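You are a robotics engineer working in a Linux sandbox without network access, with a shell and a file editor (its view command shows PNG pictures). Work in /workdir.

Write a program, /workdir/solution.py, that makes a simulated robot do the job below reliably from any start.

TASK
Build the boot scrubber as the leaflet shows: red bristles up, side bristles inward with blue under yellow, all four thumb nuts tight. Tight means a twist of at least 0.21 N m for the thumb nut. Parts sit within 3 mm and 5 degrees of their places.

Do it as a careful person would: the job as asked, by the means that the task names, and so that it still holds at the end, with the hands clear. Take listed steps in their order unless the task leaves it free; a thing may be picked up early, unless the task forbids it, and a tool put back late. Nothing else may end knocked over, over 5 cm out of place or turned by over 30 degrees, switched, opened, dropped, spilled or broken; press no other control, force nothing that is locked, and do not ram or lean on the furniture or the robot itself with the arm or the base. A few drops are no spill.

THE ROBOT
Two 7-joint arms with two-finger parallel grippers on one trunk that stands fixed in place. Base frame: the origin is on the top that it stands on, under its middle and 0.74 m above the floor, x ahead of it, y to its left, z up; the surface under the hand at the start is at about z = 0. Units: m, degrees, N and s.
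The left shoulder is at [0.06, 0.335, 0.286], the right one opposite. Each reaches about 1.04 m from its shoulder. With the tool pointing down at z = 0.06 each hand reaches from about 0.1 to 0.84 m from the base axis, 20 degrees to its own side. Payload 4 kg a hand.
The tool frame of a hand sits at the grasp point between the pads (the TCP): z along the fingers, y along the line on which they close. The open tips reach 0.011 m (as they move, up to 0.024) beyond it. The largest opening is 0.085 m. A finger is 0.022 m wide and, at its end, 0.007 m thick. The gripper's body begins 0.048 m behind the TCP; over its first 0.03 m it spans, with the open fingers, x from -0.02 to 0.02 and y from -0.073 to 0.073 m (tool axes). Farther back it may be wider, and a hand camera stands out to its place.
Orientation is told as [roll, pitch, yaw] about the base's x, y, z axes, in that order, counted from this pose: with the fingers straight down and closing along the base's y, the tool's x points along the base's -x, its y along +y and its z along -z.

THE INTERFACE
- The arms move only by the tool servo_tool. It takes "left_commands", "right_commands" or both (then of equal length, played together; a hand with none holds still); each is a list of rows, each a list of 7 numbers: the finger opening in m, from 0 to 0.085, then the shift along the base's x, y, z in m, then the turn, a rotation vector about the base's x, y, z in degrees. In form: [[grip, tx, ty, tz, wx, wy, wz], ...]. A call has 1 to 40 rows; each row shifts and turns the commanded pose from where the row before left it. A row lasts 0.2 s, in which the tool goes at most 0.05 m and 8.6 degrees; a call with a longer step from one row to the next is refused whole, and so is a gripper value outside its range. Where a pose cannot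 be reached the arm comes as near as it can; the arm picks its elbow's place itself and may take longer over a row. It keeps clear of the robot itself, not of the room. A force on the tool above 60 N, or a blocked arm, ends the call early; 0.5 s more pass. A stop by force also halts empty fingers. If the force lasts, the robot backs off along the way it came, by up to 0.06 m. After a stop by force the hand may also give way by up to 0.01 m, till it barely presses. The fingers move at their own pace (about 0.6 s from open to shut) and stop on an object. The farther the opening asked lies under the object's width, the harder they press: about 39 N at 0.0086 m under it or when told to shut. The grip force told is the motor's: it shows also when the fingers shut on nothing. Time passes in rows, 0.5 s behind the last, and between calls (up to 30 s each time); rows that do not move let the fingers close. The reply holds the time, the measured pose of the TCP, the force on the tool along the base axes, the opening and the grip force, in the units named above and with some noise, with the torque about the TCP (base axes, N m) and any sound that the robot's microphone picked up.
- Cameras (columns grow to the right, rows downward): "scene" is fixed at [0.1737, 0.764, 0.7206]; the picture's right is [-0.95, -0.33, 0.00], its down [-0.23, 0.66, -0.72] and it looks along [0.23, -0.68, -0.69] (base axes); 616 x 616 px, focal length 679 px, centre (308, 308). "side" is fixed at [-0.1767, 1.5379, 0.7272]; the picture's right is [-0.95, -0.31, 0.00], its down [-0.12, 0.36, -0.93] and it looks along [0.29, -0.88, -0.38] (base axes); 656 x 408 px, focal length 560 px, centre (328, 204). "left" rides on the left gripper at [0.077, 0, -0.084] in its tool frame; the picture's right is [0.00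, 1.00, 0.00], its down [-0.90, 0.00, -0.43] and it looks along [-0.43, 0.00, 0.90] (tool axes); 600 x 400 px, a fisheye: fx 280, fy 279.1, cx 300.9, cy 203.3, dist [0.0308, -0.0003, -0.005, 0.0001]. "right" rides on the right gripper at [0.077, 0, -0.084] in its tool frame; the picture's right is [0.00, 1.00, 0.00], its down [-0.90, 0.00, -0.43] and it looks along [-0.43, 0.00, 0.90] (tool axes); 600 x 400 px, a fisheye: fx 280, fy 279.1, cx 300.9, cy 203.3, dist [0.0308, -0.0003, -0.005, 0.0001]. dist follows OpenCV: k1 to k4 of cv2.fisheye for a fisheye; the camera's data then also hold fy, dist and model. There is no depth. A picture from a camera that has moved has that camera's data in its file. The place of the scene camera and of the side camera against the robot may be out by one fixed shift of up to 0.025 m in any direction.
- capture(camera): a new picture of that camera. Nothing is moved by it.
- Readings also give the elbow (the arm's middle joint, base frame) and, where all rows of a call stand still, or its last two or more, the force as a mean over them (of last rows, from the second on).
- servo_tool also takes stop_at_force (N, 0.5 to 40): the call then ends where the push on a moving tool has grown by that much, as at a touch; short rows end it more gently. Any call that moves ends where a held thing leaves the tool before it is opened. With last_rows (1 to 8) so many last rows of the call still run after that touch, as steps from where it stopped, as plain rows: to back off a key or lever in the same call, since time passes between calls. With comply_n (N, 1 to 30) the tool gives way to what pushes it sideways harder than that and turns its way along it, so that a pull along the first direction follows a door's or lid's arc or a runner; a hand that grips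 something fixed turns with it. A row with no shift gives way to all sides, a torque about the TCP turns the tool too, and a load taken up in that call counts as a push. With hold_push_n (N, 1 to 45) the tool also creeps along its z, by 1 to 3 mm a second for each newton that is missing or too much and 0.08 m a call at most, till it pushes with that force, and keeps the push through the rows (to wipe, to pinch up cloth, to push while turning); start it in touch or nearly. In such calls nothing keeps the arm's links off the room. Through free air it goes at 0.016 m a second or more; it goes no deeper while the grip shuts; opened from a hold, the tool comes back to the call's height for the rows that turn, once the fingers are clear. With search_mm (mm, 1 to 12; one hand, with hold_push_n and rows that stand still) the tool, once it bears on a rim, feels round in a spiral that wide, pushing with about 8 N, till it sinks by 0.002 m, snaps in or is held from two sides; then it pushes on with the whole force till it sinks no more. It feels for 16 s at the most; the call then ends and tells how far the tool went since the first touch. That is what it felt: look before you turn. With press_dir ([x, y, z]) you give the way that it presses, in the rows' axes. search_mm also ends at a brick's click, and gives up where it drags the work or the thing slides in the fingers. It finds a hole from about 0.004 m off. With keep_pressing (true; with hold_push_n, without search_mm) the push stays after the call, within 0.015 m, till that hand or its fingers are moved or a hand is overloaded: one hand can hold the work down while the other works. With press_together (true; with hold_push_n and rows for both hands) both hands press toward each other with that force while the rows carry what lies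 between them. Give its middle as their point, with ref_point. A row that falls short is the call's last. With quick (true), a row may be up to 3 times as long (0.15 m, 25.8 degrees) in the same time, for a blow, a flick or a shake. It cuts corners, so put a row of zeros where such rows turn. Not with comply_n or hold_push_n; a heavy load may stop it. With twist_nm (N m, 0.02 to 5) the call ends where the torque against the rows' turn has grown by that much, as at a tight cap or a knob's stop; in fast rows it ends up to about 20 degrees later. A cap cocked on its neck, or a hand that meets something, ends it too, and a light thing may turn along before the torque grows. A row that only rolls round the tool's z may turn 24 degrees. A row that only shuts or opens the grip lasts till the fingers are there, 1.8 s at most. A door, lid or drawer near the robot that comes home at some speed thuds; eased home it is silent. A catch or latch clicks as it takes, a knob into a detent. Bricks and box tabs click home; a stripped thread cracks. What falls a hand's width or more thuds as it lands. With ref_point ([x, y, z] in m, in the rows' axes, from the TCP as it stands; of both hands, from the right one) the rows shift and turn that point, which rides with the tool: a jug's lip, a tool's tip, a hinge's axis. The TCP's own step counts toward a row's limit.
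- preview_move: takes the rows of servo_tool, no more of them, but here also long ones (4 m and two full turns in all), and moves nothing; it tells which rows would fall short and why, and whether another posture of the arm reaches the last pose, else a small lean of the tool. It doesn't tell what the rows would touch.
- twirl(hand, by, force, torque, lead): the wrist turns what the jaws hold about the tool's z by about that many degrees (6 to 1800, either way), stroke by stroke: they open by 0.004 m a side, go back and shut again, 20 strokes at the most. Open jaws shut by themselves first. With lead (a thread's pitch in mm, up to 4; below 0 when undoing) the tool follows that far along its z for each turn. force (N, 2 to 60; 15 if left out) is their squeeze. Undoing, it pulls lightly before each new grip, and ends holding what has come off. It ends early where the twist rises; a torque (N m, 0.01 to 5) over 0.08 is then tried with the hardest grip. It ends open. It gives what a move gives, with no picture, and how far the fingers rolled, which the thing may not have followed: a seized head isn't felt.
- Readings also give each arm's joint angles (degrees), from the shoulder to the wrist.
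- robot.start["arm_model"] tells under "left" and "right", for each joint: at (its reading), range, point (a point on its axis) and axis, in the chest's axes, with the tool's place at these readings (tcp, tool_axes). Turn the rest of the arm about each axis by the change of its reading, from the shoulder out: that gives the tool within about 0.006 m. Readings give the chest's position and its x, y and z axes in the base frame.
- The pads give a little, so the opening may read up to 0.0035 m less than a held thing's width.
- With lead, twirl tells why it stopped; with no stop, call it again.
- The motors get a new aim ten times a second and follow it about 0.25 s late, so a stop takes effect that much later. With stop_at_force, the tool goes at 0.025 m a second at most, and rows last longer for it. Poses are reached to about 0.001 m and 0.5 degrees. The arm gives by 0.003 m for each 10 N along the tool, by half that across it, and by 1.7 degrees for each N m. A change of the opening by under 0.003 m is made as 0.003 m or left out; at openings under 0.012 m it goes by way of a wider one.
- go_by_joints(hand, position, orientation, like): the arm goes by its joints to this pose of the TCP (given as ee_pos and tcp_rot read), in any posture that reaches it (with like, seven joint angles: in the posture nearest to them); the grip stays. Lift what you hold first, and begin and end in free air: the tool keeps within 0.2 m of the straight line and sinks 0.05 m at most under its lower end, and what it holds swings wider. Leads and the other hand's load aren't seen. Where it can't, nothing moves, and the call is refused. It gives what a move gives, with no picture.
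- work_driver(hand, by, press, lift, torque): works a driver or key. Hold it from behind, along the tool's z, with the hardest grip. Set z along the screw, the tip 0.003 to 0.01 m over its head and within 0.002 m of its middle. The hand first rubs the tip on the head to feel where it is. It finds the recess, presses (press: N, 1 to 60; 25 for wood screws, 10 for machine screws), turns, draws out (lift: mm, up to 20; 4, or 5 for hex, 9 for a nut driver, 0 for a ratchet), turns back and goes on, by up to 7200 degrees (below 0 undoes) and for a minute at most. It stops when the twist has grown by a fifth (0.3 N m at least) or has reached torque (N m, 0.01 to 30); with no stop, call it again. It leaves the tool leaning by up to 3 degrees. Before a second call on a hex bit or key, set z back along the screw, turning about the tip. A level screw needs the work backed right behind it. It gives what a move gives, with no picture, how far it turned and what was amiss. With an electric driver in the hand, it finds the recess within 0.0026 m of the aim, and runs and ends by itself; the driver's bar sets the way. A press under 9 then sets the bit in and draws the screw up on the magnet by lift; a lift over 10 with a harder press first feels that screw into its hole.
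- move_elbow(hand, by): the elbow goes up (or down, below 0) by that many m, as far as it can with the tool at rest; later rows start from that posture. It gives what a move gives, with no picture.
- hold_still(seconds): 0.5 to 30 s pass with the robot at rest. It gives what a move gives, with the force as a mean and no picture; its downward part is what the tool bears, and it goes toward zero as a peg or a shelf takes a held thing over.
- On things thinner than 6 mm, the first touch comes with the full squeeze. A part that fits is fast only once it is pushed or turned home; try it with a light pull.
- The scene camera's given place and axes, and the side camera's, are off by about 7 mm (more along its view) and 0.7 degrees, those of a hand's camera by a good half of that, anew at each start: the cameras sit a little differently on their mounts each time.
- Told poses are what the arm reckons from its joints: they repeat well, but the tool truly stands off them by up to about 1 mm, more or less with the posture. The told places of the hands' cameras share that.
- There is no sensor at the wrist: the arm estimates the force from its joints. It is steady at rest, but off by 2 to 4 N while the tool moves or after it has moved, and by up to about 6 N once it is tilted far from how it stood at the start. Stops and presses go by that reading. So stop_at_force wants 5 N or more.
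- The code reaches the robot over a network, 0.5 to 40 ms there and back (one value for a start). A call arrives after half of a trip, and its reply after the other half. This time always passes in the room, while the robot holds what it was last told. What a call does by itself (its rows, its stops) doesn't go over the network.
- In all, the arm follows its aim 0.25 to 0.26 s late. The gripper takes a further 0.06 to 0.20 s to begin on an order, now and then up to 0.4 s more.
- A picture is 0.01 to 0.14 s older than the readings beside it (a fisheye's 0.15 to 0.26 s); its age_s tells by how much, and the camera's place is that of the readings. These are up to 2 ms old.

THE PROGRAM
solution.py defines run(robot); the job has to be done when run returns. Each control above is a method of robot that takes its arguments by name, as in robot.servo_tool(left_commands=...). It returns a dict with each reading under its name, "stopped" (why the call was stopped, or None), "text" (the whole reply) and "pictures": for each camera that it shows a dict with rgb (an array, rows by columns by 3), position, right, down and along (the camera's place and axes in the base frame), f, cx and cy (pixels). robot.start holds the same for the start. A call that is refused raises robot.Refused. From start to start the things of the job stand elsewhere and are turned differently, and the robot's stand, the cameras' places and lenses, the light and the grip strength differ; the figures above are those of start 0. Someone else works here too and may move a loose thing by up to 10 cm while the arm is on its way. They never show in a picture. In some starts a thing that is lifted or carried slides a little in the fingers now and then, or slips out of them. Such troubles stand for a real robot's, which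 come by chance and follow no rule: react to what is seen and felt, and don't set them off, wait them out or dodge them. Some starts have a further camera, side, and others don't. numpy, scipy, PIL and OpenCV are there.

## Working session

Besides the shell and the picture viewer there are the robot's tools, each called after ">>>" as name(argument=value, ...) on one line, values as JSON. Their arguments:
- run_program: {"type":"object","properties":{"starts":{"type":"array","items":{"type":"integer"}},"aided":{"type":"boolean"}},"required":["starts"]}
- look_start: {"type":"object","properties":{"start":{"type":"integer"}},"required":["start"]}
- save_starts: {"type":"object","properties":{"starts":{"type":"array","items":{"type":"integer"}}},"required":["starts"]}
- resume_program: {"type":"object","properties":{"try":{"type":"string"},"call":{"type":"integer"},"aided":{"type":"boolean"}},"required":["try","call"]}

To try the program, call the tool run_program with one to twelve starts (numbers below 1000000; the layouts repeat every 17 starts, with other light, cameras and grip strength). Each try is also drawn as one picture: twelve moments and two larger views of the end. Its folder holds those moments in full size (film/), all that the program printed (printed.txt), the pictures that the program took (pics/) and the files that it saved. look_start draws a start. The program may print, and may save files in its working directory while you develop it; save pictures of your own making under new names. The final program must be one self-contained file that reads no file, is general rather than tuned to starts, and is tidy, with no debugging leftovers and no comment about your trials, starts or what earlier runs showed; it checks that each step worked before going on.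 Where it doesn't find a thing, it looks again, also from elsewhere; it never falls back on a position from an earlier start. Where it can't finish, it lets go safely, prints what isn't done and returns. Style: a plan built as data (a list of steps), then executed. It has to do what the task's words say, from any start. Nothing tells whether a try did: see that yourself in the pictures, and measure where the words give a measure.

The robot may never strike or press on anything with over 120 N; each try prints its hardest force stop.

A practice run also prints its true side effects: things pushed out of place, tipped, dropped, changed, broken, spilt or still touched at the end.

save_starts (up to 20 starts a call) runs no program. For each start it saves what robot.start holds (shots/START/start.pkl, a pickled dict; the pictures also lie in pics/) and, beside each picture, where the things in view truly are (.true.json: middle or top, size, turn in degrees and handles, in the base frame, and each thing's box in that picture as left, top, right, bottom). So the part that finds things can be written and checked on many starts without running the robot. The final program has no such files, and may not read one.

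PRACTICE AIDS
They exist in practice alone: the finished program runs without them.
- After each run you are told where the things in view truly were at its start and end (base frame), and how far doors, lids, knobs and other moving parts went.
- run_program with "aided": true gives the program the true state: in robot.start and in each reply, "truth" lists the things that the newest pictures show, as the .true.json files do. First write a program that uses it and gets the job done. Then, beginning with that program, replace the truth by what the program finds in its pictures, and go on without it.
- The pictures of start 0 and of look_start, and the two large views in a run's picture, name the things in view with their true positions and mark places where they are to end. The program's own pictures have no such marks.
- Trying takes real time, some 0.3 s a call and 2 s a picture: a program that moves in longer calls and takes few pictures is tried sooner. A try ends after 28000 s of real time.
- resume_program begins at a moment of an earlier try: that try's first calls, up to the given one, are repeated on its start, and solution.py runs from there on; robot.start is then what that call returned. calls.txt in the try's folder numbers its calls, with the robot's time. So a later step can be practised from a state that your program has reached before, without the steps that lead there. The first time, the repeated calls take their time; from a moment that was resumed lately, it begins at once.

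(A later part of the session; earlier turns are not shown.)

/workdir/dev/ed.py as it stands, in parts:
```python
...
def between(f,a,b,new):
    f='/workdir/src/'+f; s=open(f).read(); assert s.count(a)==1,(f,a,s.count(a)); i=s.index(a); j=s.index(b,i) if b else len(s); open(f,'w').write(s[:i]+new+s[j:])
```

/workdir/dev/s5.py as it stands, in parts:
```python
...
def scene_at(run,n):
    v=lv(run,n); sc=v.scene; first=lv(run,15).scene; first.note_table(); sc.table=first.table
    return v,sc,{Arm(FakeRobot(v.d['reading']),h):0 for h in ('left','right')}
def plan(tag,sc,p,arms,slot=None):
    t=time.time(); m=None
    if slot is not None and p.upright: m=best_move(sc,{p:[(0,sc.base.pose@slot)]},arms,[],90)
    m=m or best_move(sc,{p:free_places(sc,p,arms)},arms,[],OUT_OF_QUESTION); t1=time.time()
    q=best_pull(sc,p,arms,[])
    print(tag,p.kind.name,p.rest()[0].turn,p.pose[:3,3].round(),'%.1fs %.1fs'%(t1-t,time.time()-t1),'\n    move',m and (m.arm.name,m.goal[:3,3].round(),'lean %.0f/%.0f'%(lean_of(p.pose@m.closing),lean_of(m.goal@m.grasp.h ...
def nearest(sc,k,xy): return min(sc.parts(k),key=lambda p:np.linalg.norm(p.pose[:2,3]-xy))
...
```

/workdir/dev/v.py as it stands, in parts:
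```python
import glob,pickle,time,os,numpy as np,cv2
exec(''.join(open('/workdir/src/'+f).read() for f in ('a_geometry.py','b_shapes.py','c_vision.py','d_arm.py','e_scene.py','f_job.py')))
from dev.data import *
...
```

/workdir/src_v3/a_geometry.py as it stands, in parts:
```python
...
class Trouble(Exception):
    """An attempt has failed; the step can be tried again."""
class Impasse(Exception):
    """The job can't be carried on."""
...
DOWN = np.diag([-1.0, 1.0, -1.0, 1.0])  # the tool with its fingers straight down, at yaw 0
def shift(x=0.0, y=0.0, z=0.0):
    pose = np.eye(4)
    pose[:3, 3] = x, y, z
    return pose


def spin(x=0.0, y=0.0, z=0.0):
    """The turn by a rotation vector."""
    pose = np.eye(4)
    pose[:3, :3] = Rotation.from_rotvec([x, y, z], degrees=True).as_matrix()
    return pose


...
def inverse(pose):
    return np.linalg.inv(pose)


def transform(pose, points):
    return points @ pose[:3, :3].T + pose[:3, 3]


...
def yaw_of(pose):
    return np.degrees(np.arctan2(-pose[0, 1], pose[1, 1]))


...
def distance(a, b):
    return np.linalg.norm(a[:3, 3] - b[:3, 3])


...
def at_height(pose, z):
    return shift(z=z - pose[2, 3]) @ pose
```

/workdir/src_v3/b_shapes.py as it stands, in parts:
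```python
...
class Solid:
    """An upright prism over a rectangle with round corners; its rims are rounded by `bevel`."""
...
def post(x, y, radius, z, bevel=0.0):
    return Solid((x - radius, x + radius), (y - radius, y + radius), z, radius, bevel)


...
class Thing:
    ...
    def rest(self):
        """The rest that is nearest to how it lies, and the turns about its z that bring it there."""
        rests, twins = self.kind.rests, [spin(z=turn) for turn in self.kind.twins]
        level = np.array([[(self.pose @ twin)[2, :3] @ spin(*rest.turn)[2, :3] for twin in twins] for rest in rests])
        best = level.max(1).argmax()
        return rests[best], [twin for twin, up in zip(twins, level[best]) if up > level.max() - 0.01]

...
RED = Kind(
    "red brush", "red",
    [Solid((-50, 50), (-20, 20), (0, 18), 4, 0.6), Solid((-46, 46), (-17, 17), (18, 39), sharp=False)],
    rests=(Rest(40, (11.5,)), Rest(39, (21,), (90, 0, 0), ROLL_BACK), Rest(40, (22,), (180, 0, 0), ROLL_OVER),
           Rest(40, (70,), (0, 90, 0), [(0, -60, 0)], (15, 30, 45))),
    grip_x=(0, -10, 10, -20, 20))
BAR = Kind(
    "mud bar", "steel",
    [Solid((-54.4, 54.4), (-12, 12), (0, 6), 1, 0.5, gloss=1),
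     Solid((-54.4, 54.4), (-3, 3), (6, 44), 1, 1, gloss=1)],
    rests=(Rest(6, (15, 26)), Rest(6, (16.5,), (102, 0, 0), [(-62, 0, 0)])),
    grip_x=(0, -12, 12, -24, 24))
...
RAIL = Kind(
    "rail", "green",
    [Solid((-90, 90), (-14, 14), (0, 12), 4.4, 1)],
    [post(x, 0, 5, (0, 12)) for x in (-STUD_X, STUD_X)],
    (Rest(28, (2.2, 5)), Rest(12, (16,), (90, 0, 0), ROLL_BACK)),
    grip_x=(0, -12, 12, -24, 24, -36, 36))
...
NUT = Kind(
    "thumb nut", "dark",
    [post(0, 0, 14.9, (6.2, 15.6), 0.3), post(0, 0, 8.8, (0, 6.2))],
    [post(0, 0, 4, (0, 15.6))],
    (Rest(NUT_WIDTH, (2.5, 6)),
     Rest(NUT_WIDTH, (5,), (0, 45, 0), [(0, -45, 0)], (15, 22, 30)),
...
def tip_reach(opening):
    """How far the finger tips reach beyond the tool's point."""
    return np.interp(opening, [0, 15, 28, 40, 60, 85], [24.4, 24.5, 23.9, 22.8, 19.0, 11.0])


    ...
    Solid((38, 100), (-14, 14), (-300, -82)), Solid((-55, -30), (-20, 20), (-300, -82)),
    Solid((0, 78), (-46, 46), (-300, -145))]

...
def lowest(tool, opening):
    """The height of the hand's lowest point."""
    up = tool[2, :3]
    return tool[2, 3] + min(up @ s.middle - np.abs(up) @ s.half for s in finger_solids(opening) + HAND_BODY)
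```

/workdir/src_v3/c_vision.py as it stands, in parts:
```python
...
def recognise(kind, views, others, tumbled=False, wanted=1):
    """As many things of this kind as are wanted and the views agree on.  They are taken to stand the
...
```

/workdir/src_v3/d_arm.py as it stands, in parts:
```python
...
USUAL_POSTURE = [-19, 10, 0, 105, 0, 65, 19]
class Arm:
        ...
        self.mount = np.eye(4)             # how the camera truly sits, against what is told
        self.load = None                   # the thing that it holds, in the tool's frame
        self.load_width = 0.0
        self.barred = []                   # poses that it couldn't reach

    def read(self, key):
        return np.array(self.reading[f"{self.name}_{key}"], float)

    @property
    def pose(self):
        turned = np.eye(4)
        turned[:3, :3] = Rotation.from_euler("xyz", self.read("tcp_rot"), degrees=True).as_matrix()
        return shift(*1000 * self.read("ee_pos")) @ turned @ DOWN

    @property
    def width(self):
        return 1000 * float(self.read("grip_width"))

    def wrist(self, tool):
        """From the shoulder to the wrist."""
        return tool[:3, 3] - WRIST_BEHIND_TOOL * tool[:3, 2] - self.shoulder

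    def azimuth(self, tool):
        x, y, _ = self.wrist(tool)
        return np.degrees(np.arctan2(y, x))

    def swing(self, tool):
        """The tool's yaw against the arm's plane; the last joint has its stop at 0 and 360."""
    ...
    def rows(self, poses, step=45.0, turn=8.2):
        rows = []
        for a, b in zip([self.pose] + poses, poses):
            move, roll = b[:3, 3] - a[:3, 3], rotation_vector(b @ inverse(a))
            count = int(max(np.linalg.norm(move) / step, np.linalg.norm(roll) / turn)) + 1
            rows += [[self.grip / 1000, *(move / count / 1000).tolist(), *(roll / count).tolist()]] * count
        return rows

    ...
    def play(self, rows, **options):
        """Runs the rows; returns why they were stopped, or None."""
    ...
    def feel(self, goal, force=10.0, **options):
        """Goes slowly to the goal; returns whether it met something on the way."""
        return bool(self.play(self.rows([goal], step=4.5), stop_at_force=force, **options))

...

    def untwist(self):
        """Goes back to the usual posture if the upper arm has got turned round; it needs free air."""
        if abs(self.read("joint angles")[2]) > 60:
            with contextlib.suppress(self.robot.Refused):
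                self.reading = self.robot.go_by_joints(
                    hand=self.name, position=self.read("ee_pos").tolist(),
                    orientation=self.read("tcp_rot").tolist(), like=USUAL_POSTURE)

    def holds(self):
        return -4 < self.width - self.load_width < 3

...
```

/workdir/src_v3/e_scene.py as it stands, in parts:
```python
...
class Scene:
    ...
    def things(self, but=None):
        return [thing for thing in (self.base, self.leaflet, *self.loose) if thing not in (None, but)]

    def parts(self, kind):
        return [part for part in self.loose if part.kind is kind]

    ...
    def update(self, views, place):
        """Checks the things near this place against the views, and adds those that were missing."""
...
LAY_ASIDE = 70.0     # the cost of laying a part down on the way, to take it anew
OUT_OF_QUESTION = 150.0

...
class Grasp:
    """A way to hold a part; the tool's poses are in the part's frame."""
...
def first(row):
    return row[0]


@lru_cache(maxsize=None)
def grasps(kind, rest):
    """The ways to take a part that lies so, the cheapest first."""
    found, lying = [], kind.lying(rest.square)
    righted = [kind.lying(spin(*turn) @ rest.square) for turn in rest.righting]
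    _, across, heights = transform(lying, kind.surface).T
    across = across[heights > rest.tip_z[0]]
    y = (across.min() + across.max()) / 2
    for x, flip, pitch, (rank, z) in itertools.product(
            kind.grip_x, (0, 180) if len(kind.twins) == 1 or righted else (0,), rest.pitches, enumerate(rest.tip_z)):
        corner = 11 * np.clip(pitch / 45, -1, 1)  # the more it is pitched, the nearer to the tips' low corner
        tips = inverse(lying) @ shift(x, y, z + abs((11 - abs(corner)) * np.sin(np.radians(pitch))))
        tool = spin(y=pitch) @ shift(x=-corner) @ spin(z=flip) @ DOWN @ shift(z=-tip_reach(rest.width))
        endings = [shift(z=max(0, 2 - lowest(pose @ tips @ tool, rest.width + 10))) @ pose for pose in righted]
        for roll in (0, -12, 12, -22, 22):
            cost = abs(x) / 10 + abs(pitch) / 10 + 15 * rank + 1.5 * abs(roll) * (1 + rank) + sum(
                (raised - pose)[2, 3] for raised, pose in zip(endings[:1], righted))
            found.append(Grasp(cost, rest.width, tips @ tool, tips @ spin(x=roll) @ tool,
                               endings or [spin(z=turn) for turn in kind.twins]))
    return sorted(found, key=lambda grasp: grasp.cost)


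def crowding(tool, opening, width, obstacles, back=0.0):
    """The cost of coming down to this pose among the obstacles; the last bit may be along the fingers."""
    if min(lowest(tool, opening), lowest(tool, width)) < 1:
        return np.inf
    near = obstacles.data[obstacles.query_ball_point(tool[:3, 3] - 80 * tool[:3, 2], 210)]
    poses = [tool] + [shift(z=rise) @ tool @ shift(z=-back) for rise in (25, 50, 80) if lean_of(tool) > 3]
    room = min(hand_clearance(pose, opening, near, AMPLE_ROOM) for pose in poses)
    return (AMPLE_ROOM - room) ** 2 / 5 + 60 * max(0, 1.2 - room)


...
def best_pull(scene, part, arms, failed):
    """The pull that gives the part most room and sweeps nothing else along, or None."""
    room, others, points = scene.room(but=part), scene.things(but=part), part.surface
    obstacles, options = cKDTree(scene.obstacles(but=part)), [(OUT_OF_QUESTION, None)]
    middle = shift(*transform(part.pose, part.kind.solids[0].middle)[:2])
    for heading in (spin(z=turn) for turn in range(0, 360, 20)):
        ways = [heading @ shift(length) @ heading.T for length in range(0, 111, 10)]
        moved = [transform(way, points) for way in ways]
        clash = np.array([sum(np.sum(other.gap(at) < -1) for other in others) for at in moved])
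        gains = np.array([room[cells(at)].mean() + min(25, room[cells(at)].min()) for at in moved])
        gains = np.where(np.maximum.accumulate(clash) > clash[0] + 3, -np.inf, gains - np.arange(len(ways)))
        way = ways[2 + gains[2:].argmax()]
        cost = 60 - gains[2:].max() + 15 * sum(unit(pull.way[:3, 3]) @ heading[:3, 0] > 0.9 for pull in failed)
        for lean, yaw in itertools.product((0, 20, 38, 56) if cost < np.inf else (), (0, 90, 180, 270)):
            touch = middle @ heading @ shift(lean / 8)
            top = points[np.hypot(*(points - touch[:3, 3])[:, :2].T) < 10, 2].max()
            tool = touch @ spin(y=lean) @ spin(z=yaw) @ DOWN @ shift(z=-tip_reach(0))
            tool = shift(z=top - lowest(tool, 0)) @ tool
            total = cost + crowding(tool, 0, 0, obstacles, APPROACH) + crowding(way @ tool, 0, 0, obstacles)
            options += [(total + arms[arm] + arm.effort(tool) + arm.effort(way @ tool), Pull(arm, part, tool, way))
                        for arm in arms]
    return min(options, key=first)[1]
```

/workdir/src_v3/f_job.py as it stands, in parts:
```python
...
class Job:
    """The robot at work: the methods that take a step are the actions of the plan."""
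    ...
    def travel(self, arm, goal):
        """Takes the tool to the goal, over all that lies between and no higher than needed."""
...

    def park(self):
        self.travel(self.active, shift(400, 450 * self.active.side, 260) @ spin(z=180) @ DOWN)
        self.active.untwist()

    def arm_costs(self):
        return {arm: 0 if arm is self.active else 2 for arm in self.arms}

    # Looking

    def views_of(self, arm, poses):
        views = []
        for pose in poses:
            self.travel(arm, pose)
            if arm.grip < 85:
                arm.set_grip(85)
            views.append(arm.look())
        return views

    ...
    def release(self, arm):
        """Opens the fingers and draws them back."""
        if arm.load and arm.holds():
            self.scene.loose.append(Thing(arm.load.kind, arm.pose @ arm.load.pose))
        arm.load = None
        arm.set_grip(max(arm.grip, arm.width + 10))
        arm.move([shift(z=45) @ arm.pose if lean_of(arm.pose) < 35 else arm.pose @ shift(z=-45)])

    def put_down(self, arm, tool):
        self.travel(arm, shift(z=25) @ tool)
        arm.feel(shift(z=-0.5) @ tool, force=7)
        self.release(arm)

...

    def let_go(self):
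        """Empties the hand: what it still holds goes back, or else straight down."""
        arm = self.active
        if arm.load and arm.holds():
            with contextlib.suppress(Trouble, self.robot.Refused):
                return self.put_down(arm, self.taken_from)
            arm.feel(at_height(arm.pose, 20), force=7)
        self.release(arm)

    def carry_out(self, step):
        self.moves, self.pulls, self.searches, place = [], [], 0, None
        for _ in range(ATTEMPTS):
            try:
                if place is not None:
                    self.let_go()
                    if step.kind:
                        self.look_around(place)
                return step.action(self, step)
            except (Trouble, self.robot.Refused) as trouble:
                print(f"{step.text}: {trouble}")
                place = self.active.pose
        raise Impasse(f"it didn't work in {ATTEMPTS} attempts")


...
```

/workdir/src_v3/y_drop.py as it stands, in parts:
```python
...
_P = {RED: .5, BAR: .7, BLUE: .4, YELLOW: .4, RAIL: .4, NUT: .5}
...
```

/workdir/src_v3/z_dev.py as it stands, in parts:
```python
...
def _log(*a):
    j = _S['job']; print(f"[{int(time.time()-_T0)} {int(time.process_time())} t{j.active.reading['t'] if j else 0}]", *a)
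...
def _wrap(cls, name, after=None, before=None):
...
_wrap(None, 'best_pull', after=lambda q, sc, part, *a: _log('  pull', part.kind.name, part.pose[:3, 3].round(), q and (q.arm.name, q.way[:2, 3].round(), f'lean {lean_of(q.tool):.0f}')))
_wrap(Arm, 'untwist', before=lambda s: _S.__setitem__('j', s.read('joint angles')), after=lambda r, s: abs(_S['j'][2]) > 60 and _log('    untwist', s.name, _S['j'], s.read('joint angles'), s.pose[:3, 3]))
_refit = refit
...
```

```bash
cd /workdir; cat > /tmp/e1.py <<'EOF'
from dev.ed import *
# 1 the wrist
sub('b_shapes.py', "    Solid((0, 78), (-46, 46), (-300, -145))]", "    Solid((0, 78), (-46, 46), (-300, -145)), post(0, 0, 75, (-425, -240))]")
sub('e_scene.py', "query_ball_point(tool[:3, 3] - 80 * tool[:3, 2], 210)]", "query_ball_point(tool[:3, 3] - 175 * tool[:3, 2], 290)]")
# 2 a tumbled part may also be carried into the open as it lies
between('e_scene.py', "@lru_cache(maxsize=None)\ndef grasps", "def crowding", '''@lru_cache(maxsize=None)
def grasps(kind, rest):
    """The ways to take a part that lies so, the cheapest first."""
    found, lying = [], kind.lying(rest.square)
    _, across, heights = transform(lying, kind.surface).T
    across = across[heights > rest.tip_z[0]]
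    y = (across.min() + across.max()) / 2
    plans = [(0, pitch, rest.righting) for pitch in rest.pitches]
    plans += [(AS_IT_LIES, pitch, [(0, 0, 0)]) for pitch in (0, -15, 15, -30, 30) if rest.righting]
    for x, flip, (extra, pitch, turns), (rank, z) in itertools.product(
            kind.grip_x, (0, 180) if len(kind.twins) == 1 or rest.righting else (0,), plans, enumerate(rest.tip_z)):
        corner = 11 * np.clip(pitch / 45, -1, 1)  # the more it is pitched, the nearer to the tips' low corner
        tips = inverse(lying) @ shift(x, y, z + abs((11 - abs(corner)) * np.sin(np.radians(pitch))))
        tool = spin(y=pitch) @ shift(x=-corner) @ spin(z=flip) @ DOWN @ shift(z=-tip_reach(rest.width))
        laid = [kind.lying(spin(*turn) @ rest.square) for turn in turns]
        rises = [max(0, 2 - lowest(pose @ tips @ tool, rest.width + 10)) for pose in laid]
        endings = [shift(z=rise) @ pose for rise, pose in zip(rises, laid)] or [spin(z=turn) for turn in kind.twins]
        for roll in (0, -12, 12, -22, 22):
            cost = extra + abs(x) / 10 + abs(pitch) / 10 + 15 * rank + 1.5 * abs(roll) * (1 + rank) + sum(rises[:1])
            found.append(Grasp(cost, rest.width, tips @ tool, tips @ spin(x=roll) @ tool, endings))
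    return sorted(found, key=lambda grasp: grasp.cost)


''')
sub('e_scene.py', "OUT_OF_QUESTION = 150.0", "AS_IT_LIES = 40.0    # the further cost if it is still not the right way up for that\nOUT_OF_QUESTION = 170.0")
sub('f_job.py', "        arm.feel(shift(z=-0.5) @ tool, force=7)\n", "        arm.feel(shift(z=-15) @ tool, force=7)\n")
# 4 the pull touches with the tips' low edge
between('e_scene.py', "        for lean, yaw in itertools.product((0, 20, 38, 56)", "            total = cost", '''        for lean, yaw, ahead in itertools.product((0, 20, 38, 56) if cost < np.inf else (), (0, 90, 180, 270), (0, 8)):
            touch = middle @ heading @ shift(ahead)
            top = points[np.hypot(*(points - touch[:3, 3])[:, :2].T) < 4, 2].max(initial=0)
            if top < summit - 2:
                continue
            edge = (lean > 0) * (7 if yaw % 180 else 11)
            tool = shift(z=top) @ touch @ spin(y=lean) @ shift(-edge) @ spin(z=yaw) @ DOWN @ shift(z=-tip_reach(0))
''')
sub('e_scene.py', "    middle = shift(*transform(part.pose, part.kind.solids[0].middle)[:2])\n", "    middle = shift(*transform(part.pose, part.kind.solids[0].middle)[:2])\n    summit = points[np.hypot(*(points - middle[:3, 3])[:, :2].T) < 8, 2].max()\n")
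EOF
python3 /tmp/e1.py 2>&1 || PYTHONPATH=. python3 /tmp/e1.py; sed -n '/^def best_pull/,$p' src/e_scene.py; cat dev/v.py | head -30; cat dev/cases.py | head -20
```

```text
def best_pull(scene, part, arms, failed):
    """The pull that gives the part most room and sweeps nothing else along, or None."""
    room, others, points = scene.room(but=part), scene.things(but=part), part.surface
    obstacles, options = cKDTree(scene.obstacles(but=part)), [(OUT_OF_QUESTION, None)]
    middle = shift(*transform(part.pose, part.kind.solids[0].middle)[:2])
    summit = points[np.hypot(*(points - middle[:3, 3])[:, :2].T) < 8, 2].max()
    for heading in (spin(z=turn) for turn in range(0, 360, 20)):
        ways = [heading @ shift(length) @ heading.T for length in range(0, 111, 10)]
        moved = [transform(way, points) for way in ways]
        clash = np.array([sum(np.sum(other.gap(at) < -1) for other in others) for at in moved])
        gains = np.array([room[cells(at)].mean() + min(25, room[cells(at)].min()) for at in moved])
        gains = np.where(np.maximum.accumulate(clash) > clash[0] + 3, -np.inf, gains - np.arange(len(ways)))
        way = ways[2 + gains[2:].argmax()]
        cost = 60 - gains[2:].max() + 15 * sum(unit(pull.way[:3, 3]) @ heading[:3, 0] > 0.9 for pull in failed)
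        for lean, yaw, ahead in itertools.product((0, 20, 38, 56) if cost < np.inf else (), (0, 90, 180, 270), (0, 8)):
            touch = middle @ heading @ shift(ahead)
            top = points[np.hypot(*(points - touch[:3, 3])[:, :2].T) < 4, 2].max(initial=0)
            if top < summit - 2:
                continue
            edge = (lean > 0) * (7 if yaw % 180 else 11)
            tool = shift(z=top) @ touch @ spin(y=lean) @ shift(-edge) @ spin(z=yaw) @ DOWN @ shift(z=-tip_reach(0))
            total = cost + crowding(tool, 0, 0, obstacles, APPROACH) + crowding(way @ tool, 0, 0, obstacles)
            options += [(total + arms[arm] + arm.effort(tool) + arm.effort(way @ tool), Pull(arm, part, tool, way))
                        for arm in arms]
    return min(options, key=first)[1]


import glob,pickle,time,os,numpy as np,cv2
exec(''.join(open('/workdir/src/'+f).read() for f in ('a_geometry.py','b_shapes.py','c_vision.py','d_arm.py','e_scene.py','f_job.py')))
from dev.data import *
np.set_printoptions(precision=2,suppress=True,linewidth=200)
KINDS = {'red bottom brush': RED, 'mud bar': BAR, 'blue side brush': BLUE, 'yellow side brush': YELLOW, 'clamp rail': RAIL, 'thumb nut': NUT, 'boot scrubber base': BASE, 'leaflet': LEAFLET}
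def from_truth(t):
    k = KINDS[t['name']]; c = np.array(t['centre'])*1000
    P = shift(c[0], c[1], c[2]-{RED:19.6,BAR:22,BLUE:16,YELLOW:16,RAIL:6,NUT:8,BASE:71,LEAFLET:140}[k]) @ spin(z=t['yaw'])
    if abs(P[2,3])<1: P[2,3]=0
    if k in (BLUE, YELLOW): P = P @ spin(z=-90) @ shift(y=-11)
    if k in (RAIL, BASE): P = P @ spin(z=90)
    if k is LEAFLET: P = P @ spin(z=90) @ shift(x=-82) @ LEAFLET_SLOPE
    th = Thing(k, P); th.t = t
    return th
class FakeRobot:
    def __init__(s,r): s.start=r
class Run:
    def __init__(s,d):
        s.d=d; s.arms={}
    def view(s,f):
        d=load(f); h=d['hand']
        if h not in s.arms: s.arms[h]=Arm(FakeRobot(d['reading']),h)
        a=s.arms[h]; a.reading=d['reading']; v=View(d['picture'],a); v.truth=[from_truth(t) for t in d['truth']]; v.f=f; v.tag=d['tag']; return v
    def views(s,tag): return [s.view(f) for f in files(tag,s.d)]
    def calib(s,verbose=False):
        V=s.views('base'); s.base={}
        for h in s.arms:
            vs=[v for v in V if v.arm.name==h]; b=[t for v in vs for t in v.truth if t.kind is BASE][0]
            f=calibrate(s.arms[h],b,vs); s.base[h]=f
            if verbose:
from dev.w import *
import re,ast
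def cases(runs):
    out=[]
    for d in runs:
        L=open(f'runs/{d}/log.txt').read().split('\n'); want=None
        for l in L:
            if 'DROP' in l: want=l.split('DROP ')[1].split(' row')[0]
            elif 'left the tool' in l: want='*'
            m=re.search(r"recognise (.*) T v(\d+)-(\d+) (\[.*\]) TRUE (.*)",l)
            if m and want in (m[1],'*'):
                out.append((d,m[1],int(m[2]),ast.literal_eval(m[5]))); want=None
    return out
def centre(t): return transform(t.pose,(t.kind.surface.min(0)+t.kind.surface.max(0))/2)
```

```bash
cd /workdir; cat > /tmp/e2.py <<'EOF'
from dev.ed import *
between('d_arm.py', "    def untwist(self):", "    def holds(self):", '''    @property
    def twisted(self):
        """Whether the upper arm has got turned round."""
        return abs(self.read("joint angles")[2]) > 60

    def untwist(self, goal):
        """Goes by the joints to an upright pose, into the usual posture; it needs free air."""
        with contextlib.suppress(self.robot.Refused):
            self.reading = self.robot.go_by_joints(hand=self.name, position=(goal[:3, 3] / 1000).tolist(),
                                                   orientation=[0.0, 0.0, float(yaw_of(goal))], like=USUAL_POSTURE)

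''')
between('f_job.py', "    def park(self):", "    def arm_costs(self):", '''    def park(self):
        """Takes the active arm out of the other's way, and back into its usual posture."""
        arm = self.active
        home = shift(400, 450 * arm.side, 260) @ spin(z=180) @ DOWN
        try:
            self.travel(arm, home)
        except Trouble:
            if not arm.twisted:
                raise
            raised = at_height(arm.pose, home[2, 3])
            arm.play(arm.rows([raised, shift(*raised[:3, 3]) @ spin(z=yaw_of(raised)) @ DOWN]))
        if arm.twisted and arm.pose[2, 3] > 200:
            arm.untwist(home)
        if distance(arm.pose, home) > 20:
            raise Trouble(f"the {arm.name} arm doesn't get out of the way")

''')
between('f_job.py', "    def let_go(self):", "    def carry_out(self, step):", '''    def let_go(self):
        """Empties the hand: what it still holds goes back, or else straight down."""
        arm = self.active
        if arm.load and arm.holds():
            with contextlib.suppress(Trouble, self.robot.Refused):
                return self.put_down(arm, self.taken_from)
        if arm.load and arm.holds():
            arm.feel(at_height(arm.pose, 20), force=7)
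        with contextlib.suppress(Trouble):
            self.release(arm)

''')
sub('f_job.py', "                    self.let_go()\n                    if step.kind:", "                    self.let_go()\n                    if self.active.twisted:\n                        self.park()\n                    if step.kind:")
sub('z_dev.py', "_wrap(Arm, 'untwist', before=lambda s: _S.__setitem__('j', s.read('joint angles')), after=lambda r, s: abs(_S['j'][2]) > 60 and _log(", "_wrap(Arm, 'untwist', before=lambda s, g: _S.__setitem__('j', s.read('joint angles')), after=lambda r, s, g: _log(")
EOF
PYTHONPATH=. python3 /tmp/e2.py; ./mk.sh; cat > dev/s6.py <<'EOF'
from dev.s5 import *
R='015_start'
for run,n,k,xy in [('65',33,RED,(473,135)),('53',181,NUT,(112,-302)),('55',143,NUT,(350,171)),('55',98,RAIL,(265,-94)),('66',57,BAR,(498,-156)),('55',46,BAR,(387,-121)),('67',129,NUT,(675,-198)),('64',135,NUT,(331,-261))]:
    v,sc,arms=scene_at(R+run,n)
    if not sc.parts(k) or np.linalg.norm(nearest(sc,k,xy).pose[:2,3]-xy)>40:
        for m in (n-1,n+1,n+2,n+3,n+4):
            v,sc,arms=scene_at(R+run,m)
            if sc.parts(k) and np.linalg.norm(nearest(sc,k,xy).pose[:2,3]-xy)<40: break
    if not sc.parts(k): print(run,'none'); continue
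    plan(run,sc,nearest(sc,k,xy),arms)
EOF
time python3 -W ignore -m dev.s6
```

```text
1529 solution.py
65 red brush (0, 0, 0) [367. 251.   0.] 1.5s 5.8s 
    move ('left', array([400., 284.,   0.]), 'lean 0/0', 'eff 0.8 0.4') 
    pull ('left', array([31., 26.]), 'lean 0', 'room 20.0')
53 thumb nut (0, 90, 0) [ 112. -302.   15.] 1.8s 5.2s 
    move None 
    pull ('right', array([47., 17.]), 'lean 56', 'room 10.1')
55 thumb nut (0, 90, 0) [337. 240.  23.] 3.6s 7.2s 
    move ('left', array([356., 240.,  15.]), 'lean 3/0', 'eff 5.6 1.2') 
    pull ('left', array([-19.,   7.]), 'lean 0', 'room 13.4')
55 rail (0, 0, 0) [ 254. -111.    5.] 2.3s 7.2s 
    move ('left', array([ 220., -184.,    0.]), 'lean 12/8', 'eff 2.8 1.1') 
    pull ('left', array([-66., -24.]), 'lean 0', 'room 7.3')
66 mud bar (0, 0, 0) [ 508. -227.   17.] 0.3s 2.1s 
    move ('right', array([ 472., -184.,    0.]), 'lean 28/0', 'eff 3.5 0.7') 
    pull ('right', array([-15.,  13.]), 'lean 0', 'room 20.0')
55 mud bar (0, 0, 0) [ 369. -153.   18.] 0.4s 1.5s 
    move ('right', array([ 364., -148.,    0.]), 'lean 28/0', 'eff 2.9 0.3') 
    pull ('right', array([-19.,   7.]), 'lean 0', 'room 15.4')
67 thumb nut (0, 180, 0) [ 675. -198.   16.] 3.0s 5.9s 
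    move ('right', array([ 472., -245.,   15.]), 'lean 50/40', 'eff 6.1 5.8') 
    pull ('right', array([-100.,    0.]), 'lean 56', 'room 10.0')Traceback (most recent call last):
  File "<frozen runpy>", line 203, in _run_module_as_main
  File "<frozen runpy>", line 88, in _run_code
  File "/workdir/dev/s6.py", line 7, in <module>
    v,sc,arms=scene_at(R+run,m)
              ~~~~~~~~^^^^^^^^^
  File "/workdir/dev/s5.py", line 3, in scene_at
    v=lv(run,n); sc=v.scene; first=lv(run,15).scene; first.note_table(); sc.table=first.table
  File "/workdir/dev/w.py", line 4, in lv
    d=pickle.load(open(f'runs/{run}/v{n:03d}.pkl','rb'))
                  ~~~~^^^^^^^^^^^^^^^^^^^^^^^^^^^^^^^^^
FileNotFoundError: [Errno 2] No such file or directory: 'runs/015_start64/v137.pkl'

real	0m49.300s
user	0m49.839s
sys	0m0.144s
```

```bash
cd /workdir; cat > dev/s6.py <<'EOF'
from dev.s5 import *
R='015_start'
for run,n,k in [('65',30,RED),('55',137,NUT),('66',54,BAR),('55',43,BAR)]:
    v,sc,arms=scene_at(R+run,n); views=[lv(R+run,n+i) for i in range(3)]
    t=time.time(); r=recognise(k,views,sc.things(),True,1); print(time.time()-t)
    sc.loose+=r
    plan(run,sc,r[0],arms)
EOF
time python3 -W ignore -m dev.s6
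```

```text
10.222776174545288
65 red brush (0, 90, 0) [473. 135.  58.] 3.0s 1.0s 
    move ('left', array([436., 293.,  50.]), 'lean 7/15', 'eff 1.1 2.5') 
    pull None
32.53656506538391
55 thumb nut (0, 90, 0) [361. 177.  23.] 6.1s 4.7s 
    move None 
    pull ('left', array([-12.,  69.]), 'lean 56', 'room 3.0')
17.539243698120117
66 mud bar (102, 0, 0) [ 498. -156.   13.] 3.1s 4.7s 
    move ('right', array([ 508., -226.,   18.]), 'lean 12/62', 'eff 3.4 6.4') 
    pull ('right', array([-38., -14.]), 'lean 0', 'room 17.7')
28.62475824356079
55 mud bar (102, 0, 0) [ 387. -121.   13.] 1.9s 3.4s 
    move ('right', array([ 368., -152.,   19.]), 'lean 14/62', 'eff 2.1 6.8') 
    pull ('right', array([ 15., -26.]), 'lean 0', 'room 20.0')
real	1m57.325s
user	1m57.580s
sys	0m0.164s
```

```bash
cd /workdir; cat > src/y_early.py <<'EOF'

_P.update({RED: .6, BAR: 1.0})
_plan = build_plan
def build_plan(): p = _plan(); return p[:5] + p[-1:]
_la = Job.look_around
def _timed(s, place):
    if time.time() - _T0 > 2700: raise Impasse('time')
    return _la(s, place)
Job.look_around = _timed
EOF
./mk.sh z_dev.py y_drop.py y_early.py
```

```text
1659 solution.py
```

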